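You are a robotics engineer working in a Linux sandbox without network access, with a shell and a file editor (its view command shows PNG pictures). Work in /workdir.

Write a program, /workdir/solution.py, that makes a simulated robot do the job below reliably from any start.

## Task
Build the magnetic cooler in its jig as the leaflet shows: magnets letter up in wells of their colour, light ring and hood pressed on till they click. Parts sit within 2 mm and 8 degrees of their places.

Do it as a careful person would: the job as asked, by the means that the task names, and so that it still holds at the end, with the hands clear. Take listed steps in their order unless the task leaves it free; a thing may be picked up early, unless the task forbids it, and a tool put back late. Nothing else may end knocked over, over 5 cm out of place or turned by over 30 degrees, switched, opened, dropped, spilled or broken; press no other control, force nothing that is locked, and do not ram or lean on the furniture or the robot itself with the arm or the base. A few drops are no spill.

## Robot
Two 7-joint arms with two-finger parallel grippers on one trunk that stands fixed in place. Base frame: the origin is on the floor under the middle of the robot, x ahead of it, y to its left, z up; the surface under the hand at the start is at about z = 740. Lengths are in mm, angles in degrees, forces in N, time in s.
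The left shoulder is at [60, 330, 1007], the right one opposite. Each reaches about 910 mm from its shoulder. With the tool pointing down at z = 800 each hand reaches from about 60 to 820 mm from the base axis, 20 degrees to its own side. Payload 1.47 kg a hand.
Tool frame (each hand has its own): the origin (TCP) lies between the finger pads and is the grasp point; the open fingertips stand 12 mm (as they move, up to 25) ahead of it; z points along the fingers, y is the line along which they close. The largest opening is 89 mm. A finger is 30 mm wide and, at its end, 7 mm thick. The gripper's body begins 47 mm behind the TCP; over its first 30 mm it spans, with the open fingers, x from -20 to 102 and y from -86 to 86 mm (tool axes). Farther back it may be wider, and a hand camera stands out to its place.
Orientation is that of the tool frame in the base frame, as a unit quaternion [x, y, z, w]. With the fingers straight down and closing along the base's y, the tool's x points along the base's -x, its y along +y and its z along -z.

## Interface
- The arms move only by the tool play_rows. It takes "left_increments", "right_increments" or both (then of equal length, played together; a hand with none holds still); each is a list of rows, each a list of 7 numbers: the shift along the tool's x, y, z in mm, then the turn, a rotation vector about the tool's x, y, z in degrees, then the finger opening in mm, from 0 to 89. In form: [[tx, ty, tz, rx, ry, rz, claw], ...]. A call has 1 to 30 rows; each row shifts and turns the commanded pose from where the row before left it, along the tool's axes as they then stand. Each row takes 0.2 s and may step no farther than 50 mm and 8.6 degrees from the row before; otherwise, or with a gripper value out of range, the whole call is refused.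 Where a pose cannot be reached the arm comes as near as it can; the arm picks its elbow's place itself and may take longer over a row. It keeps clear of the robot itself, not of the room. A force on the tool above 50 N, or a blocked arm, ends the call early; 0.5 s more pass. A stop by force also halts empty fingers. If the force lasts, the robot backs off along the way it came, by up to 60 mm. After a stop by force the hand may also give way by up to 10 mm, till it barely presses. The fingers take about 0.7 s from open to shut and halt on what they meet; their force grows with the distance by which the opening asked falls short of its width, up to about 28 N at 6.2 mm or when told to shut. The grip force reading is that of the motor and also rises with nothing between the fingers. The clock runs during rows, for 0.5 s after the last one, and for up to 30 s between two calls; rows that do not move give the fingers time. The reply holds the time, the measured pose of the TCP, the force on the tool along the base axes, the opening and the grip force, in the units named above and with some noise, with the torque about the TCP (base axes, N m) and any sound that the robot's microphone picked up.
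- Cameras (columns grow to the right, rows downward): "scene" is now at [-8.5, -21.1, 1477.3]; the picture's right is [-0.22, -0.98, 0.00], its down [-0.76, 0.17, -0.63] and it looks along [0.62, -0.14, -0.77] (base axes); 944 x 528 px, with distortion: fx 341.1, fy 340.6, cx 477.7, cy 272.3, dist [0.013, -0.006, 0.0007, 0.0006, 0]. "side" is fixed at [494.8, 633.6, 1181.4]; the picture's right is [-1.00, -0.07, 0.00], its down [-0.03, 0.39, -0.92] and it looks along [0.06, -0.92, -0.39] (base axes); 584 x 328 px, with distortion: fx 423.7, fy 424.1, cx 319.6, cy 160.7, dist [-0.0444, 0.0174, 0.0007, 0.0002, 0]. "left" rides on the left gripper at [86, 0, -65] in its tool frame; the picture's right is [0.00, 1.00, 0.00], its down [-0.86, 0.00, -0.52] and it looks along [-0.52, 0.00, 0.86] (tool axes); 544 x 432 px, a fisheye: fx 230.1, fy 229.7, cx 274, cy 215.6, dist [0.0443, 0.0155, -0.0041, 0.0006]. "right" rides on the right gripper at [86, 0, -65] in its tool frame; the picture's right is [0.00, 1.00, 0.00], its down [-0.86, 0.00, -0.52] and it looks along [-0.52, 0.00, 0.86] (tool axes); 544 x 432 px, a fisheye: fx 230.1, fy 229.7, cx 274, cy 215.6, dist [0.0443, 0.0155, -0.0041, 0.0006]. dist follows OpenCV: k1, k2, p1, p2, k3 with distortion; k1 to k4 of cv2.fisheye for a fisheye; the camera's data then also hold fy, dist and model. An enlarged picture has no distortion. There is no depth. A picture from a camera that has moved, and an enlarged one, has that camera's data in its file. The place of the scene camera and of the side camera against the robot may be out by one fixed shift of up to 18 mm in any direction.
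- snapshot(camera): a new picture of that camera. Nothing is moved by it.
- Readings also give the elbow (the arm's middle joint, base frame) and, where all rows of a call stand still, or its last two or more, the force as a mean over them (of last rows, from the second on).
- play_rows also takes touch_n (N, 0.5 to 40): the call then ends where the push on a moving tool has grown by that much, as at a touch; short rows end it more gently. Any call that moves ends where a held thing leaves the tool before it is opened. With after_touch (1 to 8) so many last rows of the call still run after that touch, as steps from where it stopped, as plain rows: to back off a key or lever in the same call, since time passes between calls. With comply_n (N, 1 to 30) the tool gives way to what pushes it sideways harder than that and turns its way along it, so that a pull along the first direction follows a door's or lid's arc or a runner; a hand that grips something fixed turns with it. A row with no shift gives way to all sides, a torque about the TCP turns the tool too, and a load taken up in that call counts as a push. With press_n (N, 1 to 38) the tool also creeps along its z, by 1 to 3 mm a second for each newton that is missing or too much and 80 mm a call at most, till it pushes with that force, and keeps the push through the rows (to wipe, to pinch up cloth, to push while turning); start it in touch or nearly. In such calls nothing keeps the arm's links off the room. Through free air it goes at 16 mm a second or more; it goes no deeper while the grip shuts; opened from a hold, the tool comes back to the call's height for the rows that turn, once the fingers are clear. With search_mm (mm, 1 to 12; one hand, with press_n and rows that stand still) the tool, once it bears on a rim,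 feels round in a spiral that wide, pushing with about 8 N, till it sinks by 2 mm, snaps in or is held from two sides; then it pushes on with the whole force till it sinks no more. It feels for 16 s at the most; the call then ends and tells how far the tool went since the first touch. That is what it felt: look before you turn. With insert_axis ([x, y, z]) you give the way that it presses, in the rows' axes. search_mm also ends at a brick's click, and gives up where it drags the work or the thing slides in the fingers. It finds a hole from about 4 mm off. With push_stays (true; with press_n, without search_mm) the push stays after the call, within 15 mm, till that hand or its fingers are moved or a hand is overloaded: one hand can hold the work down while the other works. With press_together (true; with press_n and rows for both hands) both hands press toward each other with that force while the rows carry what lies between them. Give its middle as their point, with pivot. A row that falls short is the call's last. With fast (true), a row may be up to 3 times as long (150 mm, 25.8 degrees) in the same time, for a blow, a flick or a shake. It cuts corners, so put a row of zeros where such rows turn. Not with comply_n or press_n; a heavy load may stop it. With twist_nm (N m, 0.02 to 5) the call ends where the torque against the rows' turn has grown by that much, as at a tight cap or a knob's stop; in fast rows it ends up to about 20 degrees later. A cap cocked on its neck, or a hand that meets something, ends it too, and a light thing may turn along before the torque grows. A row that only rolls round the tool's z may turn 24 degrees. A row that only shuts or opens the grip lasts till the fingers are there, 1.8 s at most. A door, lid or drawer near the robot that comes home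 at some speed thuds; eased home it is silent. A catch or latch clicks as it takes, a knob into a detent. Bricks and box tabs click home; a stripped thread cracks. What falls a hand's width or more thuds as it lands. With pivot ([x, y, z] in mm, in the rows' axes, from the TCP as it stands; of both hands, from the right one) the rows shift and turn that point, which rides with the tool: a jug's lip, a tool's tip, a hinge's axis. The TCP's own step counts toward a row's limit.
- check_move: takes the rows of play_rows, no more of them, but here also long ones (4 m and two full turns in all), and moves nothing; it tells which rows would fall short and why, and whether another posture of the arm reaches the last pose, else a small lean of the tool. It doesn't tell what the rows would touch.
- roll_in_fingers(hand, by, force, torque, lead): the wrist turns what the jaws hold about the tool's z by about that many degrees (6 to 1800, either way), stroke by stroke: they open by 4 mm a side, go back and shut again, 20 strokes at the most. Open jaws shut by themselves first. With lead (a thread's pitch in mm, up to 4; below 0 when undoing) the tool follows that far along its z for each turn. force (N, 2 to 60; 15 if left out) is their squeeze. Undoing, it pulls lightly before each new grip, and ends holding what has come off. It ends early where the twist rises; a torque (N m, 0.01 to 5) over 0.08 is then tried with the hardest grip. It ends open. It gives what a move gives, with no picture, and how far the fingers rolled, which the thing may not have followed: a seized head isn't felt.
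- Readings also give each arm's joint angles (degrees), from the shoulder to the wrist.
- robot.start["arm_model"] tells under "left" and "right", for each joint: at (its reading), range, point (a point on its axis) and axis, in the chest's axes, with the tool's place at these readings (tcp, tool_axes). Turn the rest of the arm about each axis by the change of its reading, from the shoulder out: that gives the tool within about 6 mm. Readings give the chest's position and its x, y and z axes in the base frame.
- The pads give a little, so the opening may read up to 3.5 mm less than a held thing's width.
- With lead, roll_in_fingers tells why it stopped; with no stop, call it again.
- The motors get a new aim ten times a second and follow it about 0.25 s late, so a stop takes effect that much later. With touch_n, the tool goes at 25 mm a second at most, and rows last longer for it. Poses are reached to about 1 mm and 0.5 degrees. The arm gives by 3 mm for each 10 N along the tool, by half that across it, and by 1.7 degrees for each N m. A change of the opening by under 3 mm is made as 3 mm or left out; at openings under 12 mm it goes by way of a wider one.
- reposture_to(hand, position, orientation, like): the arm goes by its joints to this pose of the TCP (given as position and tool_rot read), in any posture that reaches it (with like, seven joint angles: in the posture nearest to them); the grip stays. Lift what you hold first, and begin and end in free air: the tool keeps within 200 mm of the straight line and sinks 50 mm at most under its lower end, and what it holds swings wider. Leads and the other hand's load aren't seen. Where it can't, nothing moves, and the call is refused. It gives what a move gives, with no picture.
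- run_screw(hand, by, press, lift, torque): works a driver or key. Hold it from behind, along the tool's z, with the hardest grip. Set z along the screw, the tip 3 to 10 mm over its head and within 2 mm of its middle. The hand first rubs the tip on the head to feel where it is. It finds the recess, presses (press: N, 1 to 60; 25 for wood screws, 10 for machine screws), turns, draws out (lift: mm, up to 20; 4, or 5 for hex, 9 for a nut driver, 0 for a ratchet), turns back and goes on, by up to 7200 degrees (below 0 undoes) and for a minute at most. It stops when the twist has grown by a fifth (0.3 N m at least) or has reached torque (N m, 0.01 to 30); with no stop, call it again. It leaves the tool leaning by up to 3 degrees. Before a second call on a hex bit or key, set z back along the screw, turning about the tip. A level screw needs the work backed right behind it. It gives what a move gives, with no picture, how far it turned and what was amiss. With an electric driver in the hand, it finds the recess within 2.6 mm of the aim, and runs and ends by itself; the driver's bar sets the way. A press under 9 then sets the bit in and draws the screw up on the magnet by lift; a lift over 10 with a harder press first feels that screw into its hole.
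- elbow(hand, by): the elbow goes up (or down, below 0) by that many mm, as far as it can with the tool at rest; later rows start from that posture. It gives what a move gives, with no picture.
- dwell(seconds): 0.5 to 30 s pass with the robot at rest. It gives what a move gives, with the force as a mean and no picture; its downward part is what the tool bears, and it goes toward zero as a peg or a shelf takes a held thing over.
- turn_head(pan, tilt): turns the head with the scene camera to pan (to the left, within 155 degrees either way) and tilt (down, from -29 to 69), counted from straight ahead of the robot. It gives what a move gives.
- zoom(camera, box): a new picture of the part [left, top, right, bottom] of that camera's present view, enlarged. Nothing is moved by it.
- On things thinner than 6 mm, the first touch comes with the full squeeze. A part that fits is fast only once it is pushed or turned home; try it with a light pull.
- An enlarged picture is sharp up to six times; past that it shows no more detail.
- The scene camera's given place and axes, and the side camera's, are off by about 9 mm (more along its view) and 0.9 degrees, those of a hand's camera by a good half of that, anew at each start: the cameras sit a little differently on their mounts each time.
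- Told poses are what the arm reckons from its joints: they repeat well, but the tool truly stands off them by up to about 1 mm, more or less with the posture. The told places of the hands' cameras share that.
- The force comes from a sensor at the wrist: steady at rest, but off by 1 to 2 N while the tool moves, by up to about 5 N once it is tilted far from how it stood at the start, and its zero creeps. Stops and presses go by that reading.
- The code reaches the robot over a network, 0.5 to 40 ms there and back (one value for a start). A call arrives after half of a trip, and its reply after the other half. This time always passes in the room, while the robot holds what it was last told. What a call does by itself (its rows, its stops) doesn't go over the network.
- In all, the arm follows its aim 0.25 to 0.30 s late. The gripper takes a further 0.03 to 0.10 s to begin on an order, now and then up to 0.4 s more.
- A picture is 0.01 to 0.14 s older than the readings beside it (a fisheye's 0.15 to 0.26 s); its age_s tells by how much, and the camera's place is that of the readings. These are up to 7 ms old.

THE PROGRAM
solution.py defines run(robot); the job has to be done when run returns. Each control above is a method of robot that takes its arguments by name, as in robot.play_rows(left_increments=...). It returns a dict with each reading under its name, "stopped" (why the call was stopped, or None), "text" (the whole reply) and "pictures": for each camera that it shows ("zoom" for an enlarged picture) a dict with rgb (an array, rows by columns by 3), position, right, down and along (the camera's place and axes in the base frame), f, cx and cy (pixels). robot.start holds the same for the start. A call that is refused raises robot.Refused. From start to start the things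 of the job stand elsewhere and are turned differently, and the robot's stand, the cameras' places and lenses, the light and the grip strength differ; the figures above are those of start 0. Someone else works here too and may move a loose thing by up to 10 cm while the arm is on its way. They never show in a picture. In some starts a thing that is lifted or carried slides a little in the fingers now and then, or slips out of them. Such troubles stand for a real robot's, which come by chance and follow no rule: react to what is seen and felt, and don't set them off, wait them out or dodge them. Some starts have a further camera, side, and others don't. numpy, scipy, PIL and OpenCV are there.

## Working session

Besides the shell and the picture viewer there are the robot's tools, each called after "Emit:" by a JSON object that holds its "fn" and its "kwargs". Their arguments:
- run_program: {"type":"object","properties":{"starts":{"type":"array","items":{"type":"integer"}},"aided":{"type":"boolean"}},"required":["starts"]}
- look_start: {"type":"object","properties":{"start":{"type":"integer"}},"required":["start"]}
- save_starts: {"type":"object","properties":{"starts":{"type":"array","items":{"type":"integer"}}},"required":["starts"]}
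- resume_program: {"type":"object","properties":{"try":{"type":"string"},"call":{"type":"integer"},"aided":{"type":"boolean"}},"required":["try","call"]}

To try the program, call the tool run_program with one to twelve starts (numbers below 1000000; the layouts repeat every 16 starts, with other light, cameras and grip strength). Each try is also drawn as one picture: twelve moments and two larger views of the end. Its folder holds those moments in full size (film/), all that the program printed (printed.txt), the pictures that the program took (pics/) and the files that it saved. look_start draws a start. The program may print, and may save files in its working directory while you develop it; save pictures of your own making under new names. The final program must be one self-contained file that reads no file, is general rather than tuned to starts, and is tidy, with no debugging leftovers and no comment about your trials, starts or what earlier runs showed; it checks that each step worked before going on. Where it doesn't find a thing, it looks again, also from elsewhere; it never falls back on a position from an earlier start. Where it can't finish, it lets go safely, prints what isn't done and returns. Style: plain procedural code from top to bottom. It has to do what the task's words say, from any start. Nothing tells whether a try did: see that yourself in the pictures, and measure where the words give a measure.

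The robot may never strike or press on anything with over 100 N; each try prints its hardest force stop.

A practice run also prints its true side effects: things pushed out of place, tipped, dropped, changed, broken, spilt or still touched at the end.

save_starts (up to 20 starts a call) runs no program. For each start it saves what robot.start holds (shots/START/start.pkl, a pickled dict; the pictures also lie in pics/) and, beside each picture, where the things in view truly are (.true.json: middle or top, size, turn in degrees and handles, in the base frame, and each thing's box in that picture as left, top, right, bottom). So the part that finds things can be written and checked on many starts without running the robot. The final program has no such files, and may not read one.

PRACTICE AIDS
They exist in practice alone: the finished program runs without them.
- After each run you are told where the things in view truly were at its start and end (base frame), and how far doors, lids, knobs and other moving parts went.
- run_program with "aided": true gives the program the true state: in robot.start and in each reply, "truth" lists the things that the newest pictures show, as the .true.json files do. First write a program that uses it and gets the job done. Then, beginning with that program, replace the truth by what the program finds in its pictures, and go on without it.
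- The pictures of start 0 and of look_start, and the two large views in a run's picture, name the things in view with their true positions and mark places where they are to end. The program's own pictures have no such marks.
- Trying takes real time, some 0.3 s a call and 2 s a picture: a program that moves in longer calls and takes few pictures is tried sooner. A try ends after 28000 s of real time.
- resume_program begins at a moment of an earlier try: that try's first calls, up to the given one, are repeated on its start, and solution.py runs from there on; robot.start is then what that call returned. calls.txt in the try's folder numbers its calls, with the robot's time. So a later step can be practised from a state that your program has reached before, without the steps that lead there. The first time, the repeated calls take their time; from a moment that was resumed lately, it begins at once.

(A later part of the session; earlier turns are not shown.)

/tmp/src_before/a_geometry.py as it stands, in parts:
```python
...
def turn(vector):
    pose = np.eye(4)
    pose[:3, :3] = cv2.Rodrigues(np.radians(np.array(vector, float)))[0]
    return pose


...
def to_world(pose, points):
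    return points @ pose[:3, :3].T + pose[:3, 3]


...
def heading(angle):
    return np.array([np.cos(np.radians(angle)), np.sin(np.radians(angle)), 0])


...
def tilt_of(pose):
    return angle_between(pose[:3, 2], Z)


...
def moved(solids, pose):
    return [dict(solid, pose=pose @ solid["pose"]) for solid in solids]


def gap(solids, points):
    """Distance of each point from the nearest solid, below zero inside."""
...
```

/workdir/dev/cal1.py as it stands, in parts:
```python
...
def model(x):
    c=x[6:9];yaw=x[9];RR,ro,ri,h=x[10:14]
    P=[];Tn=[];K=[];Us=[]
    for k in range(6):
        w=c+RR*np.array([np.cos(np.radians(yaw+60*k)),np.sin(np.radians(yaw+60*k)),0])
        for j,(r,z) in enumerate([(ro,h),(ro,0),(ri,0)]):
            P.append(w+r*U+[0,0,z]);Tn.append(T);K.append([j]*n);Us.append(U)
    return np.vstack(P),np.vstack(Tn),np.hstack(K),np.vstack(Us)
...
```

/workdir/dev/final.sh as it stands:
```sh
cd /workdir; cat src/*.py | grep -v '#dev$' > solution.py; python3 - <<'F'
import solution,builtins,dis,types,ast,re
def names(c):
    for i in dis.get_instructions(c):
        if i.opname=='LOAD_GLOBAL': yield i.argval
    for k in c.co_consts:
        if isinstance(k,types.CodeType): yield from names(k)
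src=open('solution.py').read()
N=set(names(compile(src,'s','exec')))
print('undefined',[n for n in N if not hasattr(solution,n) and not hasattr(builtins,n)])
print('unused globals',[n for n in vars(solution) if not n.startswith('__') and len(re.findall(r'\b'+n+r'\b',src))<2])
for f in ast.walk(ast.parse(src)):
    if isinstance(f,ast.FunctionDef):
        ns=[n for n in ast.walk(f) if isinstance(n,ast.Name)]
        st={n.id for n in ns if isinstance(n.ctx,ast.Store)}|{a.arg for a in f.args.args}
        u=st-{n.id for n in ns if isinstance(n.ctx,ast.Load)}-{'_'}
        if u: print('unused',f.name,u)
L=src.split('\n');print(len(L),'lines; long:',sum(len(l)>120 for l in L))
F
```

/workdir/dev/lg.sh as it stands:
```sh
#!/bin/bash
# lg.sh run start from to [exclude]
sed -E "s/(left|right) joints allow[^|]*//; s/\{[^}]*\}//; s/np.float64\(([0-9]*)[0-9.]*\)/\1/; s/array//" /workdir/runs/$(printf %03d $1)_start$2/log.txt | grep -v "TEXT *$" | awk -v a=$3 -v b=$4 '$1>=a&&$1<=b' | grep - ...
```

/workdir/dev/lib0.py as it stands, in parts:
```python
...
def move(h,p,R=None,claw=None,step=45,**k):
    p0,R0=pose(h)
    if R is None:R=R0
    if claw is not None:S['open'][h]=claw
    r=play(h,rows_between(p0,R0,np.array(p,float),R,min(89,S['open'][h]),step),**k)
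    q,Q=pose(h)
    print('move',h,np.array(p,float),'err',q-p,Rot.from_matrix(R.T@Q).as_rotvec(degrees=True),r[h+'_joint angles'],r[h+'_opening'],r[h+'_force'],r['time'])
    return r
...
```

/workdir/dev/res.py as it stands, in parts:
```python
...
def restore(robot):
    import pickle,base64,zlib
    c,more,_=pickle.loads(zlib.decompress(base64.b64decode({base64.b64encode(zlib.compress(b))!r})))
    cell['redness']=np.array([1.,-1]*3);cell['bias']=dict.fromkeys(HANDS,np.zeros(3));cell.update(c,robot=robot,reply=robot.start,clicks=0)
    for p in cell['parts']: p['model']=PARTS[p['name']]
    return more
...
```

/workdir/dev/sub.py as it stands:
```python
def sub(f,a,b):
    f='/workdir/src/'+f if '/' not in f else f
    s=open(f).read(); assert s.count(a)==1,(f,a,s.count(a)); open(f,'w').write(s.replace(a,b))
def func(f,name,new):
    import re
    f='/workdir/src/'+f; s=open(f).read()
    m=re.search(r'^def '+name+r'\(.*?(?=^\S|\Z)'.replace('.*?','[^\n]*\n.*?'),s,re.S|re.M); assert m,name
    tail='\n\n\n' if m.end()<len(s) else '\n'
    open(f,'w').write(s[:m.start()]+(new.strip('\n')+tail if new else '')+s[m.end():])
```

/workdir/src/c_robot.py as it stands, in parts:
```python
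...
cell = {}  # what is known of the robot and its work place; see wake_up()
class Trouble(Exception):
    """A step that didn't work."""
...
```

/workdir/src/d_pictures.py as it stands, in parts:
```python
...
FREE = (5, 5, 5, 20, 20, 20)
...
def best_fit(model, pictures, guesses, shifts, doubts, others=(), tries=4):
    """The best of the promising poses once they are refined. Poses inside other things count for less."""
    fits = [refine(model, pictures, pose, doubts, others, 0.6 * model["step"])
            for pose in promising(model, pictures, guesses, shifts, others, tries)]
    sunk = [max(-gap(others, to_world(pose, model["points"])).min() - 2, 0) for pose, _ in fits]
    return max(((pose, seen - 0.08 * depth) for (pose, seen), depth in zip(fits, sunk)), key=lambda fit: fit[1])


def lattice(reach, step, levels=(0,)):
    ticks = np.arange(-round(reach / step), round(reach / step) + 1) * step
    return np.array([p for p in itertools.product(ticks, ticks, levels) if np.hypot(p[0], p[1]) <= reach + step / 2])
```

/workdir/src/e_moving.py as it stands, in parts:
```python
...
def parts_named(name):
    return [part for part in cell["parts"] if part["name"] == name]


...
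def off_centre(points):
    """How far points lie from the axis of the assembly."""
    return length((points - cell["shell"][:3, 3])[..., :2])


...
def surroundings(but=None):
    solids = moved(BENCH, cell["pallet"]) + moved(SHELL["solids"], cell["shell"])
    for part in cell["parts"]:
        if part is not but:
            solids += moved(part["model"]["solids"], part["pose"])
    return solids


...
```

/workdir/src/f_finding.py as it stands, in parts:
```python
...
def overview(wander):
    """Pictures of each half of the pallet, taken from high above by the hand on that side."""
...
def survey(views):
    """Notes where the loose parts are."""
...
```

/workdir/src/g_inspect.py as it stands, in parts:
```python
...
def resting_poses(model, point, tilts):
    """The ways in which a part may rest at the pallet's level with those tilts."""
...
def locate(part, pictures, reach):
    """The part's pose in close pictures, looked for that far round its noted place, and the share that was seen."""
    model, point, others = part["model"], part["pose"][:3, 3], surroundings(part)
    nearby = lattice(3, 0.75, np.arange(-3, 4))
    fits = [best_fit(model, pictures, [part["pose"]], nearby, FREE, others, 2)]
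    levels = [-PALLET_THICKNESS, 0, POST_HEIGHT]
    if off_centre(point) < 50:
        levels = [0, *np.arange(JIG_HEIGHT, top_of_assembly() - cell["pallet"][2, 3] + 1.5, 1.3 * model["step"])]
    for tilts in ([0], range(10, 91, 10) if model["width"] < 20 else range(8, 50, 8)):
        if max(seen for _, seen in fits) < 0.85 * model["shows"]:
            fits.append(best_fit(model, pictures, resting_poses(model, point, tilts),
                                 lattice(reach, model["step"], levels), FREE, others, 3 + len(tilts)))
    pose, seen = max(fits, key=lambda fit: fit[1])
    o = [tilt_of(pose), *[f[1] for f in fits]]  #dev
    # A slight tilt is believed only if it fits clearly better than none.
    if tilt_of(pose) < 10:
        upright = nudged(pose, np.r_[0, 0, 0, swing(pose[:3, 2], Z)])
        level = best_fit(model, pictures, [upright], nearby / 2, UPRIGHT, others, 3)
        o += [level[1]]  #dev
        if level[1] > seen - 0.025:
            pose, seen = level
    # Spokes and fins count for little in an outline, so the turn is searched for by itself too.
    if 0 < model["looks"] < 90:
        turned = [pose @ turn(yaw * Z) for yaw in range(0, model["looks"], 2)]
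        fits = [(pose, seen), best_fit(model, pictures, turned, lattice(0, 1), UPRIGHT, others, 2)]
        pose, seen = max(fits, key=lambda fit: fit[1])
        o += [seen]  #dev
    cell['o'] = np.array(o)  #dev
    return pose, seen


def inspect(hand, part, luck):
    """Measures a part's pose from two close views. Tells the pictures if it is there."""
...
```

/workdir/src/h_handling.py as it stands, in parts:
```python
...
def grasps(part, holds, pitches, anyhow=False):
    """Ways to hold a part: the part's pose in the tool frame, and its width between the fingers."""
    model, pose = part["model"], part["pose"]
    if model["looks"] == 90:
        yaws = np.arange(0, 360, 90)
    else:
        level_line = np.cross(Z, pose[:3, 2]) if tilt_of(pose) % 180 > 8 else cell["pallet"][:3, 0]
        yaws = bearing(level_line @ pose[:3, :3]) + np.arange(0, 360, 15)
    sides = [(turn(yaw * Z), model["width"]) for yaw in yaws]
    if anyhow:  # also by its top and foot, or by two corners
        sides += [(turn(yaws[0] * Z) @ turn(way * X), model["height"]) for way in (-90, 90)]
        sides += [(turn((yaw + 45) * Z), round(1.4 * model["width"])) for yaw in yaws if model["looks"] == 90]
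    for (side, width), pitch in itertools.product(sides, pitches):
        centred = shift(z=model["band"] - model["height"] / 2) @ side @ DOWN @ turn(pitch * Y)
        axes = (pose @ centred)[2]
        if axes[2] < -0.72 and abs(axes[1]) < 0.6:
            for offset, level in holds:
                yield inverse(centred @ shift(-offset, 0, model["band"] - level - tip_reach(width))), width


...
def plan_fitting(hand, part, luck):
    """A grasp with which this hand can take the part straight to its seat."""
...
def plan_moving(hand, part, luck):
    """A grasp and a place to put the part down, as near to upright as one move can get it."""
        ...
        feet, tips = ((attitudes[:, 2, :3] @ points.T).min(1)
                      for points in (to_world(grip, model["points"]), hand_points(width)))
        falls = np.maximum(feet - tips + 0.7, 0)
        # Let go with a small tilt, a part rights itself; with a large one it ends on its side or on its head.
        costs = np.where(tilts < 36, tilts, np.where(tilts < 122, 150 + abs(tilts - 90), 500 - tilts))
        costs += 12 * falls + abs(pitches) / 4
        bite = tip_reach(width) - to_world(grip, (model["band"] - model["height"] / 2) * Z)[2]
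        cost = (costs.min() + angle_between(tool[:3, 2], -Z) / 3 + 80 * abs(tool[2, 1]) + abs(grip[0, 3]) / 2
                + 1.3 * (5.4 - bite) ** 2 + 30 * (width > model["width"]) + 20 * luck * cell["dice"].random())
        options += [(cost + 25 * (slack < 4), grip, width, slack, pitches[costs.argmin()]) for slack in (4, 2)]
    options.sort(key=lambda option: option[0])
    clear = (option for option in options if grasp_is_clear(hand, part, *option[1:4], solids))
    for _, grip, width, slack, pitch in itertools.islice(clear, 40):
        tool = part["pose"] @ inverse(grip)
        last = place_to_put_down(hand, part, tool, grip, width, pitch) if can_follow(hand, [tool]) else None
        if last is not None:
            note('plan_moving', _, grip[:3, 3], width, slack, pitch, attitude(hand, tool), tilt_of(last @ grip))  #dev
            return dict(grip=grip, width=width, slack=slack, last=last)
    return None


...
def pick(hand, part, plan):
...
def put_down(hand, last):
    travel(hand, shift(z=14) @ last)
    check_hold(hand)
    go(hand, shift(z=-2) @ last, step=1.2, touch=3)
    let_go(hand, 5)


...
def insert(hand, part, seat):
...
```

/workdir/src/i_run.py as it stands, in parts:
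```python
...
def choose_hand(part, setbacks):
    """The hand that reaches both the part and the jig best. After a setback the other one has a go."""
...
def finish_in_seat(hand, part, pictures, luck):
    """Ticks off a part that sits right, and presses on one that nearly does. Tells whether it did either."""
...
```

```bash
cd /workdir && cat dev/res.py dev/sub.py; ls runs/039_start1011/*.pkl | head -20; bash dev/lg.sh 39 1011 420 800 "steady\|bear \|free \|mount \| cal \|colour\|fitted\|found\|marked" | cut -c1-130
```

```text
"""res.py RUN START TAG SCRIPT [k]: builds solution.py that resumes from a checkpoint"""
import sys,glob,pickle,base64,zlib
run,start,tag,script=sys.argv[1:5];k=int(sys.argv[5]) if len(sys.argv)>5 else 0
d=f'/workdir/runs/{int(run):03d}_start{start}'
f=[f for f in sorted(glob.glob(d+'/c*.pkl')) if f.split('/')[-1][6:-4]==tag or f.split('/')[-1][1:5]==tag][k]
b=open(f,'rb').read();t=pickle.loads(b)[2]
call=[l.split()[0] for l in open(d+'/calls.txt') if 'dwell' in l and abs(float(l.split()[1])-t)<.15]
src=''.join(open(g).read() for g in sorted(glob.glob('/workdir/src/*.py'))+['/workdir/dev/aids.py'])
src+=f'''
def restore(robot):
    import pickle,base64,zlib
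    c,more,_=pickle.loads(zlib.decompress(base64.b64decode({base64.b64encode(zlib.compress(b))!r})))
    cell['redness']=np.array([1.,-1]*3);cell['bias']=dict.fromkeys(HANDS,np.zeros(3));cell.update(c,robot=robot,reply=robot.start,clicks=0)
    for p in cell['parts']: p['model']=PARTS[p['name']]
    return more
'''+open(f'/workdir/dev/{script}.py').read()
open('/workdir/solution.py','w').write(src);compile(src,'s','exec');print(f,'call',call)
def sub(f,a,b):
    f='/workdir/src/'+f if '/' not in f else f
    s=open(f).read(); assert s.count(a)==1,(f,a,s.count(a)); open(f,'w').write(s.replace(a,b))
def func(f,name,new):
    import re
    f='/workdir/src/'+f; s=open(f).read()
    m=re.search(r'^def '+name+r'\(.*?(?=^\S|\Z)'.replace('.*?','[^\n]*\n.*?'),s,re.S|re.M); assert m,name
    tail='\n\n\n' if m.end()<len(s) else '\n'
    open(f,'w').write(s[:m.start()]+(new.strip('\n')+tail if new else '')+s[m.end():])
runs/039_start1011/c0096_red_magnet.pkl
runs/039_start1011/c0118_insert_red_magnet.pkl
runs/039_start1011/c0149_red_magnet.pkl
runs/039_start1011/c0164_red_magnet.pkl
runs/039_start1011/c0175_insert_red_magnet.pkl
runs/039_start1011/c0180_red_magnet.pkl
runs/039_start1011/c0195_insert_red_magnet.pkl
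runs/039_start1011/c0202_red_magnet.pkl
runs/039_start1011/c0238_red_magnet.pkl
runs/039_start1011/c0268_red_magnet.pkl
runs/039_start1011/c0301_red_magnet.pkl
runs/039_start1011/c0336_red_magnet.pkl
runs/039_start1011/c0371_red_magnet.pkl
runs/039_start1011/c0410_red_magnet.pkl
runs/039_start1011/c0439_red_magnet.pkl
runs/039_start1011/c0465_red_magnet.pkl
runs/039_start1011/c0486_red_magnet.pkl
runs/039_start1011/c0513_red_magnet.pkl
runs/039_start1011/c0554_red_magnet.pkl
runs/039_start1011/c0582_red_magnet.pkl
 421.6 inspect right red magnet [89.81 0.77] [535.43 -171.55 757.63] 89.81 
 421.6 plan_moving 285.11 [12. 0. 26.62] 12 2 0 (188, ([-13.17, -7.18, 0. ])) 90.0
 432.1 pick right red magnet 0.7 [-0.32 0.05 -0.01 -0. 0.01 0.19] [12. 0. 26.62] (188, ([-13.15, -7.19, 0. ]))
 436.2 closed 0.0 21.3 [-1.4 0.9 6.5]
 436.2 TROUBLE the red magnet isn't in the fingers
 438.2 TEXT stopped in row 3 (right hand): the held thing left the tool; the commanded pose is now the measured one
 446.2 inspect right red magnet [89.89 0.69] [535.97 -172.55 758.09] 89.89 
 456.5 TROUBLE the right hand can't get at the red magnet
 467.9 inspect right red magnet [89.61 0.77] [536.07 -172.19 757.5 ] 89.61 
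 467.9 plan_moving 309.1 [12. 0. 26.62] 12 2 0 (189, ([-13.07, -7.38, 0. ])) 90.0
 478.7 pick right red magnet 0.71 [0.03 -1.09 0. -0.01 0.03 0.05] [12. 0. 26.62] (188, ([-13.07, -7.39, 0. ]))
 483.5 closed 0.0 21.6 [-2.1 0.9 6.1]
 483.5 TROUBLE the red magnet isn't in the fingers
 485.4 TEXT stopped in row 3 (right hand): the held thing left the tool; the commanded pose is now the measured one
 493.8 inspect right red magnet [89.69 0.74] [536.69 -172.94 757.58] 89.69 
 504.6 TROUBLE the right hand can't get at the red magnet
 527.1 inspect left red magnet [0.5 0.67 0.77 0.76] [541.01 -186.15 756.82] 0.0 
 538.8 TROUBLE the red magnet wasn't where it was last seen
 557.6 inspect right red magnet [1.56 0.25 0.75 0.74] [541.83 -186.73 757.42] 0.0 
 568.0 TROUBLE the red magnet wasn't where it was last seen
 590.0 inspect right red magnet [1.42 0.23 0.8 0.78] [541.69 -186.42 757.25] 0.0 
 600.7 TROUBLE the red magnet wasn't where it was last seen
 623.5 inspect right red magnet [1.56 0.29 0.78 0.77] [541.55 -186.43 757.22] 0.0 
 636.5 TROUBLE the red magnet wasn't where it was last seen
 657.2 inspect right red magnet [1.42 0.26 0.77 0.77] [541.54 -186.73 757.28] 0.0 
 668.1 TROUBLE the red magnet wasn't where it was last seen
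 687.4 inspect left red magnet [1.14 0.34 0.57 0.58 0.6 ] [559.64 -119.99 767.81] 0.0 
 707.8 TROUBLE can't see which way up the red magnet lies
 724.4 inspect right red magnet [0.87 0.41 0.63 0.64 0.62] [559.88 -120.07 769.51] 0.0 
 724.4 assembly 0.74 [1.36 -0.07 0.75 -0.03]
 724.4 AT SEAT red magnet [-16.05 28.54 0.27 0.02 0.01 0.12] 0
 738.1 pick right red magnet 0.71 [0.12 -0.22 0.01 -0. -0. -0. ] [12.5 0. 24.92] (307, ([-0.01, 0.02, 0. ]))
 742.3 closed 11.9 17.9 [-0.7 0.6 0.7]
 750.1 held 0.72 [0.15 -0.54 0. 0.18 -0.26 0.01] 11.9
 750.1 assembly 0.7 [1.33 -0.16 0.82 -0.03]
 770.9 feel_in [0.07 0.07] True 0.07 [-1.1 -1.2 4.6] 11.9
 770.9 insert red magnet 0 [-0.19 0.03 0.07 -0.14 -0.08 -0.12] 
 779.3 inspect right red magnet [0.92 0.54 0.57 0.57 0.57] [593.1 -120.07 769.63] 0.0 
 779.3 assembly 0.67 [1.64 0.11 0.59 0.16]
 779.3 AT SEAT red magnet [0.21 -0.03 0.56 0.02 0.01 0.08] 0
```

```bash
cd /workdir && sed -n 95,196p src/d_pictures.py; grep -n "def gap" -A22 src/a_geometry.py; ls dev
```

```text
    return offsets, clearness * np.sqrt(peak / (peak.max(1, keepdims=True) + 1e-6))


def settle(scene, doubts, widths):
    """Finds the numbers with which scene(numbers) lies on the pictures' edges.

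    The scene is a list of (picture, model, pose, other solids). Each number is expected within its doubt of zero.
    Edges attract over each of the widths in turn. Returns the numbers and the share of the outline that was seen.
    """
    numbers, doubts = np.zeros(len(doubts)), np.array(doubts, float)
    for width in widths:
        views = scene(numbers)
        varied = [scene(numbers + 0.01 * row) for row in np.eye(len(numbers))]
        terms = []
        for index, (picture, model, pose, others) in enumerate(views):
            points, normals = traced(picture, model, pose, others)
            if len(points) < 5:
                continue
            pixels = project(picture, to_world(pose, points))
            moves = [project(view[index][0], to_world(view[index][2], points)) - pixels for view in varied]
            spread = max(width * picture["f"] / to_local(picture["pose"], pose[:3, 3])[2], 0.8)
            terms.append(((np.array(moves) * normals).sum(-1).T / 0.01, spread,
                          *edges_across(picture, pixels, normals, 3.5 * spread + 2)))
        if not terms:
            return numbers, 0.0
        change = np.zeros(len(numbers))
        for _ in range(8):
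            matrix, pull, seen = np.diag(1 / doubts ** 2), -numbers / doubts ** 2, []
            for slope, spread, offsets, weights in terms:
                near = weights * np.exp(-0.5 * ((offsets - (slope @ change)[:, None]) / spread) ** 2)
                total = near.sum(1) + 1e-9
                # Neighbouring edge points share their errors, so several count as one.
                trust = total / (total + 0.15) / spread ** 2 / 2
                matrix += (slope.T * trust) @ slope
                pull += (slope.T * trust) @ ((near * offsets).sum(1) / total)
                seen.append(near.max(1))
            change = np.linalg.solve(matrix, pull)
        numbers = numbers + change
    return numbers, np.concatenate(seen).mean()


def refine(model, pictures, pose, doubts, others=(), blur=0.6, axes=np.eye(3)):
    """The pose nearby that fits the pictures best, and the share of the outline that was seen."""
    def posed(numbers):
        return nudged(pose, np.r_[axes @ numbers[:3], axes @ numbers[3:6]])

    def scene(numbers):
        # The told poses are a little off, and differently so for each picture.
        slack = numbers[6:].reshape(-1, 3)
        slack = slack - slack.mean(0)
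        return [(picture, model, shift(*off) @ posed(numbers), others) for picture, off in zip(pictures, slack)]

    change, seen = settle(scene, [*doubts] + [0.15] * 3 * len(pictures), narrowing(blur))
    return posed(change), seen


def narrowing(blur):
    return np.geomspace(blur, 0.12, int(np.log(blur / 0.12) / 0.36) + 1)


def edge_field(picture, blur):
    """Edge strength, levelled, as a complex number that points at twice the angle of the edge's normal."""
    slope = picture["slopes"][0] + 1j * picture["slopes"][1]
    energy = (np.abs(slope) ** 2).sum(-1)
    field = (slope ** 2).sum(-1) / (cv2.dilate(energy, np.ones((5, 5))) + (3 * picture["grain"]) ** 2)
    real, imaginary = (cv2.GaussianBlur(half, (0, 0), blur) for half in (field.real, field.imag))
    return (real + 1j * imaginary).astype(np.complex64)


def promising(model, pictures, guesses, shifts, others, count):
    """Tries every guess with every shift, and tells the poses whose outlines run along the most edges."""
    fields = [edge_field(picture, 0.45 * model["step"] * picture["f"] / to_local(picture["pose"], guesses[0][:3, 3])[2])
              for picture in pictures]
    ranked, most_points = [], 100 if len(guesses) * len(shifts) > 500 else 400
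    for pose in guesses:
        scores = np.zeros(len(shifts))
        for picture, field in zip(pictures, fields):
            points, normals = traced(picture, model, shift(z=shifts[:, 2].max()) @ pose, others)
            some = np.linspace(0, len(points) - 1, min(len(points), most_points)).astype(int)
            points, ways = to_world(pose, points[some]), ((normals[some] @ [1, -1j]) ** 2).astype(np.complex64)
            for first in range(0, len(shifts), 250):
                pixels = np.rint(project(picture, points + shifts[first:first + 250, None])).astype(int)
                found = field[pixels[..., 1].clip(0, field.shape[0] - 1), pixels[..., 0].clip(0, field.shape[1] - 1)]
                scores[first:first + 250] += (found @ ways).real / (len(some) + 10)
        for _ in range(count if len(guesses) < count else 1):
            best = scores.argmax()
            ranked.append((scores[best], shift(*shifts[best]) @ pose))
            scores[length(shifts - shifts[best]) < 1.6 * model["step"]] = -1
    return [pose for _, pose in sorted(ranked, key=lambda entry: -entry[0])[:count]]


def best_fit(model, pictures, guesses, shifts, doubts, others=(), tries=4):
    """The best of the promising poses once they are refined. Poses inside other things count for less."""
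    fits = [refine(model, pictures, pose, doubts, others, 0.6 * model["step"])
            for pose in promising(model, pictures, guesses, shifts, others, tries)]
    sunk = [max(-gap(others, to_world(pose, model["points"])).min() - 2, 0) for pose, _ in fits]
    return max(((pose, seen - 0.08 * depth) for (pose, seen), depth in zip(fits, sunk)), key=lambda fit: fit[1])


def lattice(reach, step, levels=(0,)):
    ticks = np.arange(-round(reach / step), round(reach / step) + 1) * step
    return np.array([p for p in itertools.product(ticks, ticks, levels) if np.hypot(p[0], p[1]) <= reach + step / 2])
126:def gap(solids, points):
127-    """Distance of each point from the nearest solid, below zero inside."""
128-    least = np.full(points.shape[:-1], np.inf)
129-    for solid in solids:
130-        local = to_local(solid["pose"], points)
131-        beyond = np.abs(local) - solid["half"]
132-        if solid["round"]:
133-            radius = length(local[..., :2])
134-            beyond[..., 0] = radius - solid["half"][0]
135-            beyond[..., 1] = solid["inner"] - radius if solid["inner"] else -1e6
136-        least = np.minimum(least, length(np.maximum(beyond, 0)) + np.minimum(beyond.max(-1), 0))
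137-    return least
138-
139-
140-def hidden(solids, points, eye):
141-    """Whether a solid stands between each point and the eye."""
142-    rays = unit(eye - points) + 1e-9
143-    reach = length(eye - points)
144-    blocked = np.zeros(len(points), bool)
145-    for solid in solids:
146-        start, way = to_local(solid["pose"], points), rays @ solid["pose"][:3, :3]
147-        half = solid["half"] - 0.03
148-        middle, spread = -start / way, half / np.abs(way)
a1.py
a2.py
aids.py
b.sh
c2.py
c3.py
cal1.py
cams.py
e1.py
e2.py
e3.py
e4.py
e5.py
e6.py
e7.py
e8.py
e9.py
e_tmp.py
f1.py
f10.py
f2.py
f3.py
f4.py
f5.py
f6.py
f7.py
f8.py
f9.py
final.sh
geo.py
go.py
i1.py
i2.py
ins.sh
lg.sh
lib0.py
m1.py
m14.npy
m2.npy
m2.py
m3.py
m4.py
m5.py
meas.py
mont.py
off.py
p1.py
r1.py
res.py
s1.py
s2.py
s3.py
s4.py
s5.py
s6.py
s7.py
s8.py
sm.sh
sub.py
t1.py
t2.py
t3.py
t4.py
w1.py
```

```bash
cd /workdir/dev && cat go.py; cat > e_tmp.py <<'F'
from sub import *
sub('g_inspect.py','''    model, point, others = part["model"], part["pose"][:3, 3], surroundings(part)
    nearby = lattice(3, 0.75, np.arange(-3, 4))
    fits = [best_fit(model, pictures, [part["pose"]], nearby, FREE, others, 2)]
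''','''    model, point, others = part["model"], part["pose"][:3, 3], surroundings(part)
    small, nearby = model["width"] < 20, lattice(3, 0.75, np.arange(-3, 4))

    def vacant(middles):  # keeps a small part from being taken for its neighbour; the large ones are hollow
        return (gap(others, middles) > 0) | (not small)

    pose, seen = best_fit(model, pictures, [part["pose"]], nearby, FREE, others, 2)
    fits = [(pose, seen * vacant(pose[:3, 3]))]
''')
sub('g_inspect.py','''    for tilts in ([0], range(10, 91, 10) if model["width"] < 20 else range(8, 50, 8)):
        if max(seen for _, seen in fits) < 0.85 * model["shows"]:
            fits.append(best_fit(model, pictures, resting_poses(model, point, tilts),
                                 lattice(reach, model["step"], levels), FREE, others, 3 + len(tilts)))
''','''    for tilts in ([0], range(10, 91, 10) if small else range(8, 50, 8)):
        if max(seen for _, seen in fits) < 0.85 * model["shows"]:
            guesses, shifts = resting_poses(model, point, tilts), lattice(reach, model["step"], levels)
            shifts = shifts[vacant(guesses[0][:3, 3] + shifts)]
            fits.append(best_fit(model, pictures, guesses, shifts, FREE, others, 3 + len(tilts)))
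''')
sub('h_handling.py','''    if anyhow:  # also by its top and foot, or by two corners
        sides += [(turn(yaws[0] * Z) @ turn(way * X), model["height"]) for way in (-90, 90)]
''','''    if anyhow:  # also by its top and foot, aslant, or by two corners
        ways = (-120, -90, -60, -30, 30, 60, 90, 120, 150, 210) if 60 < tilt_of(pose) < 120 else (-90, 90)
        across = np.array([model["width"], model["height"], 0])
        sides += [(turn(yaws[0] * Z) @ turn(way * X), round(np.abs(heading(way)) @ across)) for way in ways]
''')
sub('h_handling.py','''                + 1.3 * (5.4 - bite) ** 2 + 30 * (width > model["width"]) + 20 * luck * cell["dice"].random())
        options += [(cost + 25 * (slack < 4), grip, width, slack, pitches[costs.argmin()]) for slack in (4, 2)]
''','''                + 1.3 * (5.4 - bite) ** 2 + 30 * (width > model["width"]) + 20 * luck * cell["dice"].random())
        options += [(cost + 25 * (slack < 4) + 100 * (bite < 1), grip, width, slack, pitches[costs.argmin()], bite < 1)
                    for slack in (4, 2)]
''')
sub('h_handling.py','''    for _, grip, width, slack, pitch in itertools''','''    for _, grip, width, slack, pitch, shallow in itertools''')
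sub('h_handling.py','''slack=slack, last=last)''','''slack=slack, last=last, shallow=shallow)''')
func('i_run.py','advance','''
def look_for(hand, part, luck):
    """Close pictures of a part. If it isn't there, the whole pallet is looked over again."""
    pictures = inspect(hand, part, luck)
    if not pictures:
        cell["misses"][part["name"]].append(part["pose"][:3, 3])
        survey(overview(35 * luck))
        raise Trouble(f"the {part['name']} wasn't where it was last seen")
    return pictures


def make_room(hand, part, luck):
    """Moves a loose part away that lies close to this one. Tells whether there was one to move."""
    def distance(each):
        return gap(moved(each["model"]["solids"], each["pose"]), to_world(part["pose"], part["model"]["points"])).min()

    near = [each for each in cell["parts"] if each is not part and not each["fitted"] and distance(each) < 18]
    for neighbour in sorted(near, key=distance):
        look_for(hand, neighbour, luck)
        plan = plan_moving(hand, neighbour, luck)
        if plan and not plan["shallow"]:
            pick(hand, neighbour, plan)
            put_down(hand, plan["last"])
            return True
    return False


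def advance(name, setbacks):
    """Looks closely at a loose part of that name, and does the next thing that it needs."""
    loose = [part for part in parts_named(name) if not part["fitted"]]
    part = min(loose, key=lambda part: off_centre(part["pose"][:3, 3]))
    hand, luck = choose_hand(part, setbacks), min(setbacks, 2)
    pictures = look_for(hand, part, luck)
    if off_centre(part["pose"][:3, 3]) < 27 and finish_in_seat(hand, part, pictures[:2], luck):
        return
    plan = plan_fitting(hand, part, luck) or plan_moving(hand, part, luck)
    if (not plan or plan.get("shallow")) and make_room(hand, part, luck):
        return
    if not plan:
        raise Trouble(f"the {hand} hand can't get at the {name}")
    pick(hand, part, plan)
    if "seat" in plan:
        insert(hand, part, plan["seat"])
    else:
        put_down(hand, plan["last"])
''')
F
PYTHONPATH=. python3 e_tmp.py; cd ..; bash dev/final.sh; grep -n "def heading" -A4 src/a_geometry.py
```

```text
def wake_up(robot):
    restore(robot)
undefined []
unused globals []
1676 lines; long: 0
84:def heading(angle):
85-    return np.array([np.cos(np.radians(angle)), np.sin(np.radians(angle)), 0])
86-
87-
88-def wrapped(angle, period=360):
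```

```bash
cd /workdir/dev && cat > e_tmp.py <<'F'
from sub import *
sub('h_handling.py','''        across = np.array([model["width"], model["height"], 0])
        sides += [(turn(yaws[0] * Z) @ turn(way * X), round(np.abs(heading(way)) @ across)) for way in ways]
''','''        upward, sizes = max(yaws, key=lambda yaw: pose[2, :3] @ heading(yaw)), [model["width"], model["height"], 0]
        sides += [(turn(upward * Z) @ turn(way * X), round(np.abs(heading(way)) @ sizes)) for way in ways]
''')
F
PYTHONPATH=. python3 e_tmp.py; cd ..; bash dev/final.sh; cat > dev/go3.py <<'F'
def wake_up(robot):
    restore(robot)
_std=still_to_do
def still_to_do():
    s=_std()
    return s if s[0]=='red magnet' else []
F
python3 dev/res.py 39 1011 0202 go3
```

```text
undefined []
unused globals []
1676 lines; long: 0
/workdir/runs/039_start1011/c0202_red_magnet.pkl call ['146']
```

Emit:
{"fn": "resume_program", "kwargs": {"try": "039_start1011", "call": 146}}

```text
start 1011: the program ran to its end; ended at 496 s after 183 calls; force stops 0; side effects: none; picture: runs/040_start1011/film.png
truly, at the start (base frame, mm): disc magnet middle [488.0, -145.0, 757.0], turned 117.0 degrees; disc magnet middle [584.0, 136.0, 757.0], turned 36.0 degrees; disc magnet middle [702.0, 15.0, 745.0], turned -67.0 degrees; disc magnet middle [541.0, -186.0, 757.0], turned 133.0 degrees; disc magnet middle [592.0, -60.0, 757.0], turned 49.0 degrees; disc magnet middle [639.0, 104.0, 757.0], turned 50.0 degrees; copper block middle [526.0, 23.0, 759.0], turned 84.0 degrees; cooling tile middle [605.0, 0.0, 762.0], turned -90.0 degrees; heat sink middle [665.0, -159.0, 762.0], turned 13.0 degrees; ring fan middle [663.0, -61.0, 756.0], turned -23.0 degrees; light ring middle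 [472.0, -214.0, 758.0], turned -5.0 degrees; grille hood middle [367.0, -258.0, 764.0], turned 75.0 degrees; cooler shell middle [575.0, -130.0, 764.0], turned -90.0 degrees; cooler pallet middle [535.0, -130.0, 752.0], turned -90.0 degrees; green-sealed box middle [648.0, 335.0, 807.0], turned -90.0 degrees; red-sealed box middle [706.0, 333.0, 807.0], turned -90.0 degrees
truly, at the end (base frame, mm): disc magnet middle [576.0, -149.0, 769.0], turned -106.0 degrees; disc magnet middle [584.0, 136.0, 757.0], turned 36.0 degrees; disc magnet middle [592.0, -121.0, 769.0], turned -12.0 degrees; disc magnet middle [461.0, -127.0, 757.0], turned -65.0 degrees; disc magnet middle [560.0, -121.0, 769.0], turned 50.0 degrees; disc magnet middle [639.0, 104.0, 757.0], turned 50.0 degrees; copper block middle [526.0, 23.0, 759.0], turned 84.0 degrees; cooling tile middle [605.0, 0.0, 762.0], turned -90.0 degrees; heat sink middle [665.0, -159.0, 762.0], turned 13.0 degrees; ring fan middle [663.0, -61.0, 756.0], turned -23.0 degrees; light ring middle [472.0, -214.0, 758.0], turned -5.0 degrees; grille hood middle [367.0, -258.0, 764.0], turned 75.0 degrees; green-sealed box middle [648.0, 335.0, 807.0], turned -90.0 degrees; export carton right bottom flap middle [650.0, 555.0, 744.0], turned to -0.0 degrees (shut 90.0, open 0.0); red-sealed box middle [706.0, 333.0, 807.0], turned -90.0 degrees; export carton back bottom flap middle [646.0, 585.0, 751.0], turned to 0.0 degrees (shut 90.0, open 0.0)
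truly, parts that move: export carton right bottom flap turns from 90 (shut) to 0 (open) degrees: -0 at the start, -0 to -0 on the way, -0 at the end; export carton back bottom flap turns from 90 (shut) to 0 (open) degrees: 0 at the start, 0 to 0 on the way, 0 at the end
The cooler is built.
```

```bash
cd /workdir && bash dev/lg.sh 40 1011 0 900 "steady\|bear \|free \|mount \| cal \|colour\|fitted\|found\|marked" | cut -c1-130; grep -n "plan_moving\|TROUBLE" runs/039_start1008/log.txt | cut -c1-120; ls runs/039_start1008/*.pkl | sed -n 12,30p
```

```text
 202.0 RSS 95
 205.8 inspect right red magnet [0.24 0.11 0.49 0.42 0.83] [540.95 -185.41 756.6 ] 0.0 
 221.2 TROUBLE the red magnet wasn't where it was last seen
 234.7 RSS 398
 243.7 inspect right red magnet [89.95 0.25 0.24 0.75] [531.64 -170.28 757.57] 89.95 
 258.6 plan_moving 344.65 [12. -0. 25.62] 12 4 0 (188, ([-13.25, -7.03, 0. ])) 90.0
 271.9 inspect right blue magnet [0.29 0.85 0.85] [540.55 -185.29 756.64] 0.0 
 271.9 plan_moving 11.72 [-12. 0. 20.62] 12 4 0 (73, ([-0., -0., 0.])) 0.0
 274.6 pick right blue magnet 0.83 [-0.06 0.26 -0. 0.02 -0.01 0. ] [-12. 0. 20.62] (73, ([-0.02, 0. , 0. ]))
 279.0 closed 11.9 16.0 [-0.9 0. 0.4]
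 299.5 inspect right red magnet [91.34 0.73] [531.4 -170.32 757.66] 91.34 
 309.0 plan_moving 169.18 [12. -0. 20.62] 12 4 -10 (188, ([-5.21, 10.07, 0. ])) 90.0
 319.0 pick right red magnet 0.7 [0. 0.05 -0.01 0.03 -0.06 0.2 ] [12. -0. 20.62] (188, ([-5.21, 10.07, 0. ]))
 326.4 closed 11.9 16.3 [-0.8 0.1 0.4]
 345.1 inspect right red magnet [90.27 0.71] [489.97 -68.26 757.82] 90.27 
 348.7 plan_moving 61.99 [-12. 0. 19.62] 12 4 65 (223, ([-0.26, 0.06, 0. ])) 25.0
 351.1 pick right red magnet 0.83 [0.21 0.43 -0.01 0. -0. 0.08] [-12. 0. 19.62] (223, ([-0.27, 0.06, 0. ]))
 357.6 closed 11.5 16.6 [-0.8 0.1 0.6]
 376.0 inspect right red magnet [0.12 0.86 0.86] [490.53 -71.27 756.58] 0.0 
 378.2 pick right red magnet 0.81 [0.13 -0.02 -0. 0.01 0.01 0. ] [0. -0. 24.92] (178, ([-0. , 0.02, 0. ]))
 386.0 closed 11.9 16.8 [-0.7 0.6 0.7]
 393.8 held 0.65 [-0.18 -0.72 0.08 0.36 -0.01 -0.01] 11.9
 393.8 assembly 0.72 [0.4 -0.01 -0.01 0.02]
 415.3 feel_in [-0.08 -0.08] True -0.08 [-1.4 -0.2 4.2] 11.9
 415.3 insert red magnet 0 [0.48 0.31 -0.08 0.24 0.1 0.02] 
 429.6 inspect left red magnet [1.38 0.65 0.64 0.66 0.63] [575.02 -148.77 769.88] 1.38 
 429.6 assembly 0.71 [0.84 -0.32 0.13 -0.08]
 429.6 AT SEAT red magnet [-0.38 0.09 1.26 0.41 1.33 0.28] 0
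 448.2 inspect left red magnet [0.58 0.25 0.8 0.79] [701.66 15.33 744.77] 0.0 
 452.2 pick left red magnet 0.8 [-0.24 0.1 -0.01 -0. 0. 0. ] [12.5 0. 24.92] (25, ([-0.06, -7.02, 0. ]))
 460.1 closed 11.9 16.6 [-0.1 -0.4 -0.1]
 468.3 TEXT stopped in row 2 (left hand): the held thing left the tool; the commanded pose is now the measured one
 468.3 TROUBLE the left arm didn't get to its goal (stopped in row 2 (left hand): the held thing left the tool; the commanded pose
 479.4 inspect right red magnet [1.09 0.56 0.54 0.57 0.55] [591.93 -120.68 768. ] 0.0 
 479.4 assembly 0.63 [0.71 -0.42 -0.15 0.16]
 479.4 AT SEAT red magnet [-0.03 -0.11 -0.32 0.02 0.01 0.03] 0
97: 232.3 plan_moving 2.5 [ 0.   -0.   20.62] 12 4 0 (np.float64(69.50270341042386), array([ 0., -0.,  0.])) 0.0
205: 479.2 plan_moving 182.41 [12.    0.   19.62] 12 2 0 (np.float64(46.66875104355549), array([-0.51,  0.  ,  0.  ])) 9
212: 520.3 plan_moving 47.33 [-12.    -0.    19.62] 12 4 65 (np.float64(45.6998004464229), array([-0.23,  0.09,  0.  ]))
262: 638.4 plan_moving 67.27 [12.   -0.   19.59] 25 4 -30 (np.float64(107.5761603586143), array([ 9.64, -0.34,  0.  ])) 
343: 821.8 TROUBLE the right arm was stopped (stopped in row 4 (right hand): the force on the tool passed its limit at 5
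runs/039_start1008/c0336_insert_blue_magnet.pkl
runs/039_start1008/c0366_blue_magnet.pkl
runs/039_start1008/c0384_blue_magnet.pkl
runs/039_start1008/c0399_insert_blue_magnet.pkl
runs/039_start1008/c0426_blue_magnet.pkl
runs/039_start1008/c0446_blue_magnet.pkl
runs/039_start1008/c0515_blue_magnet.pkl
runs/039_start1008/c0552_blue_magnet.pkl
runs/039_start1008/c0567_insert_blue_magnet.pkl
runs/039_start1008/c0604_blue_magnet.pkl
runs/039_start1008/c0621_copper_block.pkl
runs/039_start1008/c0692_copper_block.pkl
runs/039_start1008/c0710_insert_copper_block.pkl
runs/039_start1008/c0743_copper_block.pkl
runs/039_start1008/c0750_red_magnet.pkl
runs/039_start1008/c0770_cooling_tile.pkl
runs/039_start1008/c0785_insert_cooling_tile.pkl
runs/039_start1008/c0806_cooling_tile.pkl
runs/039_start1008/c0825_cooling_tile.pkl
```

```bash
cd /workdir && bash dev/lg.sh 39 1008 690 860 "free \|mount \| cal \|colour\|found\|marked" | cut -c1-150
```

```text
 702.0 inspect right copper block [0.35 0.65 0.65] [554.82 -106.94 757.83] 0.0 
 704.5 pick right copper block 0.64 [0.07 -0.07 -0.01 -0.02 0.01 -0.06] [0. 0. 26.95] (249, ([-0., -0., 0.]))
 707.6 steady [0.28 0.33 0.49] [0. 0.7 -0.1]
 709.5 closed 17.8 27.6 [-0.1 0.7 -0.1]
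 719.2 held 0.62 [0.52 -0.94 -0.06 -0.09 -0.16 0.15] 17.8
 719.2 assembly 0.49 [0.45 -0.18 0.39 -0.1 ]
 722.3 steady [0.3 -0.37 0.09] [0.2 0.7 -0.5]
 723.2 steady [-0.8 0.83 0.19] [0.4 0.7 -0.7]
 724.2 steady [0.4 -0.37 -0.61] [0.4 0.6 -0.4]
 725.1 steady [0.3 -0.37 0.59] [0.4 0.7 -0.4]
 726.1 steady [-0.7 0.63 -0.61] [0.3 0.4 -0.4]
 728.6 steady [-0.9 -0.17 0.04] [0.2 0.6 -0.4]
 729.6 steady [0.2 1.03 -0.26] [0.2 0.3 -0.3]
 730.7 bear [626.71 -180.44 801.79] [0. 0. -0.1] 17.8
 731.9 bear [626.71 -180.54 800.59] [0. 0.1 -0.2] 17.8
 733.1 bear [627.01 -180.44 800.39] [-0.6 -0.1 2.3] 17.8
 734.0 bear [627.21 -180.34 800.39] [-1.2 -0.2 4.1] 17.8
 738.9 bear [625.51 -179.64 798.89] [-0.2 -1.4 2.8] 17.8
 739.8 bear [625.51 -179.64 798.89] [-1. -0.7 4.3] 17.8
 739.8 feel_in [3.96 3.96 3.96 2.46 2.46] True 2.46 [-1. -0.7 4.3] 17.8
 739.8 insert copper block 0 [-1.5 0.97 2.46 -0.1 -0.22 0.18] 
 746.6 inspect right copper block [0.28 0.61 0.61] [625.54 -179.38 769.57] 0.0 
 746.6 assembly 0.47 [-0.01 0.07 -0.09 0.09]
 746.6 AT SEAT copper block [-0.04 0.11 0.33 0.07 0.03 0.68] 0
 746.6 fitted red magnet 0.52 [-0.31 -0.77 -0.39] 6.13
 746.6 fitted red magnet 0.55 [0.33 0.1 0.2 ] 0.36
 746.6 fitted red magnet 0.5 [0.42 -0.33 -0.29] 1.07
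 746.6 fitted blue magnet 0.53 [0.29 -0.16 0.09] 0.65
 746.6 fitted blue magnet 0.51 [-0.49 -0.35 -0.4 ] 0.69
 746.6 fitted blue magnet 0.56 [-0.1 -0.05 0.42] 1.36
 754.7 inspect right red magnet [0.45 0.55 0.55 0.56 0.55] [608.57 -170.54 768.38] 0.0 
 754.7 assembly 0.49 [0.1 0.16 -0.01 0.01]
 754.7 AT SEAT red magnet [-0.49 -0.34 -0.17 0.06 0.03 3.97] 0
 754.7 fitted red magnet 0.56 [0.41 -0.08 -0.15] 0.74
 754.7 fitted red magnet 0.56 [0.41 -0.46 -0.46] 0.99
 754.7 fitted blue magnet 0.55 [0.37 -0.33 -0.18] 0.78
 754.7 fitted blue magnet 0.52 [-0.48 -0.38 -0.39] 0.26
 754.7 fitted blue magnet 0.54 [-0.03 -0.27 0.04] 0.64
 754.7 fitted copper block 0.58 [-0.01 -0.04 0.12] 0.56
 773.1 inspect right cooling tile [0.55 0.95 0.94] [655.55 -49.71 762.07] 0.0 
 775.5 pick right cooling tile 0.95 [-0.14 0.58 -0. -0.01 0. 0.1 ] [-0. -0. 23.68] (244, ([0.01, -0.04, 0. ]))
 778.7 steady [-0.39 0.61 0.56] [0.3 0.5 -0.1]
 779.7 steady [-0.29 0.51 0.36] [0.4 0.6 -0.1]
 780.7 steady [0.81 -0.49 -0.74] [0.5 0.5 -0.2]
 781.6 steady [-0.29 -0.39 0.46] [0.4 0.4 -0.2]
 782.6 steady [-0.29 0.71 -1.04] [0.4 0.5 -0.1]
 784.0 closed 15.0 21.0 [0.5 0.6 -0.1]
 793.7 held 0.7 [0.22 -1.1 -0.01 -0.25 -0.76 1.01] 15.0
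 793.7 assembly 0.47 [-0. -0.17 0.21 0. ]
 796.9 steady [0.25 0.54 0.32] [0.3 0.6 -0.1]
 798.1 bear [626.41 -179.24 802.09] [0. -0.1 -0.1] 15.0
 799.2 bear [626.51 -179.24 801.09] [0.2 0.1 0.2] 15.0
 800.4 bear [626.61 -179.24 800.59] [0.4 0.2 0.9] 15.0
 801.6 bear [626.81 -179.04 800.69] [-1.1 -0.2 4.1] 15.0
 802.7 feel_in [1.28 1.08 1.08] True 1.08 [-1.6 -0.3 4.4] 15.0
 802.7 insert cooling tile 0 [1.15 0.76 1.08 -0.21 -0.23 0.15] 
 809.1 inspect right cooling tile [5.81 0.83 0.53] [627.57 -179.65 776.83] 5.81 
 809.1 assembly 0.47 [-0.17 -0.21 0.22 -0.01]
 809.1 AT SEAT cooling tile [2.16 0.11 1.03 0.05 -5.79 0.79] 0
 814.5 bear [625.31 -179.54 807.29] [-0.2 -0.1 -0.2] 5.6
 815.7 bear [625.31 -179.54 806.29] [0. -0.2 -0.2] 5.6
 816.9 bear [625.21 -179.44 803.99] [0. -0.2 -0.1] 5.6
 818.2 bear [625.51 -179.44 803.79] [0.2 -0.3 1.4] 5.6
 819.3 bear [625.61 -179.44 803.59] [0. -0.4 2.2] 5.6
 820.3 bear [625.81 -179.54 803.39] [-0.2 -0.4 3.8] 5.6
 821.8 TEXT stopped in row 4 (right hand): the force on the tool passed its limit at 50 N (the readings are from after the stop); the commanded pose i
 821.8 TROUBLE the right arm was stopped (stopped in row 4 (right hand): the force on the tool passed its limit at 50 N (the readings are from after t
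 829.0 inspect right cooling tile [0.44 0.73 0.73] [625.5 -179.51 775.86] 0.0 
 829.0 assembly 0.47 [-0.22 0.15 0.06 -0.03]
 829.0 AT SEAT cooling tile [0.14 -0.1 0.22 0.07 0.03 0.27] 0
 829.0 fitted red magnet 0.58 [-0.46 -0.2 0.18] 0.88
 829.0 fitted red magnet 0.57 [0.34 0.14 0.34] 0.11
 829.0 fitted red magnet 0.56 [0.55 -0.25 -0.23] 0.63
 829.0 fitted blue magnet 0.55 [0.45 -0.23 -0.13] 0.48
 829.0 fitted blue magnet 0.55 [0.06 -0.43 -0.5 ] 5.14
 829.0 fitted blue magnet 0.61 [0.01 -0.2 0.1 ] 0.5
 829.0 fitted copper block 0.59 [0.13 0.03 0.18] 1.01
 836.3 inspect right light ring [0.15 0.65 0.65] [466.7 -119.95 757.6 ] 0.0 
 838.4 pick right light ring 0.77 [0.08 0.08 0.07 -0.01 0.01 -0. ] [-0. -0. 17.13] (317, ([0. , 0.02, -0. ]))
 841.8 steady [-0.23 -0.82 0.02] [0.6 0.7 -0.3]
 842.8 steady [-0.43 0.38 0.02] [0.5 0.7 -0.3]
 843.8 steady [-0.33 0.38 0.12] [0.4 0.8 -0.2]
 844.7 steady [0.97 -0.72 -0.08] [0.4 0.9 -0.3]
 845.9 closed 59.8 21.8 [0.4 0.9 -0.2]
 854.0 held 0.68 [0.17 -0.78 -0.03 -0.05 0.1 -0. ] 59.8
 854.0 assembly 0.5 [-0.24 -0.02 0.45 0.03]
 857.2 steady [-0.55 -0.97 0.78] [0.5 0.5 -0.4]
 858.1 steady [0.55 0.13 -0.52] [0.1 0.5 -0.1]
 859.1 steady [-0.55 -0.07 -0.22] [0.4 0.6 -0.3]
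```

```bash
cd /workdir && grep -o "TEXT.*passed its limit at [0-9]* N" runs/*/log.txt | sed -E 's/TEXT.*(heard: [a-z]*).* at/\1/; s/TEXT.* at//' | sort | uniq -c; cd dev; cat > e_tmp.py <<'F'
from sub import *
sub('g_inspect.py','''    cell['o'] = np.array(o)  #dev
    return pose, seen
''','''    cell['o'] = np.array(o)  #dev
    return pose, seen * vacant(pose[:3, 3])
''')
F
PYTHONPATH=. python3 e_tmp.py; cd ..; bash dev/lg.sh 39 1023 790 960 "steady\|bear \|free \|mount \| cal \|colour\|fitted\|marked\|found [rbcgl]" | cut -c1-130
```

```text
      1 runs/019_start2/log.txt: 50 N
      1 runs/019_start7/log.txt:heard: snap 50 N
      1 runs/036_start64/log.txt:heard: snap 50 N
      1 runs/039_start1008/log.txt: 50 N
 791.5 inspect right light ring [0.12 0.67 0.66] [576.74 -129.66 770.29] 0.0 
 791.5 assembly 0.44 [1.08 0.55 0.41 -0.62]
 791.5 AT SEAT light ring [0.09 -0.29 0.09 0.08 0.04 2.09] 1
 798.9 inspect right heat sink [49.69 -0.26 -0.26 0.28 0.28] [537.99 -434.81 778.77] 49.69 
 819.3 found heat sink 0.06/0.05 [387. -376. 773.]
 819.3 TROUBLE the heat sink wasn't where it was last seen
 837.6 inspect right heat sink [3.42 -0.07 -0.16 -0.08 -0.07 -0.07] [380.51 -376.45 759.36] 0.0 
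 859.7 found heat sink 0.08/0.06 [586. -429. 773.]
 859.7 TROUBLE the heat sink wasn't where it was last seen
 878.4 inspect right heat sink [51. -0.26 -0.22 0.29 0.29] [584.61 -432.53 783.16] 51.0 
 899.0 found heat sink 0.06/0.06 [386. -202. 773.]
 899.0 TROUBLE the heat sink wasn't where it was last seen
 919.0 inspect right heat sink [36.65 0.05 -0. 0.72 0.72] [368.35 -221.02 759.42] 36.65 
 935.5 pick right heat sink 0.71 [0.31 -0.36 0.12 0.15 -0.04 0.08] [-0. -0. 16.04] (338, ([-0.31, -36.65, 0. ]))
 941.6 closed 43.3 27.5 [-1.5 -0.7 0.2]
 950.7 held 0.68 [-0.13 -0.72 -0.03 0.28 -0.18 0.46] 43.3
 950.7 assembly 0.44 [1.14 0.15 0.44 -0.03]
```

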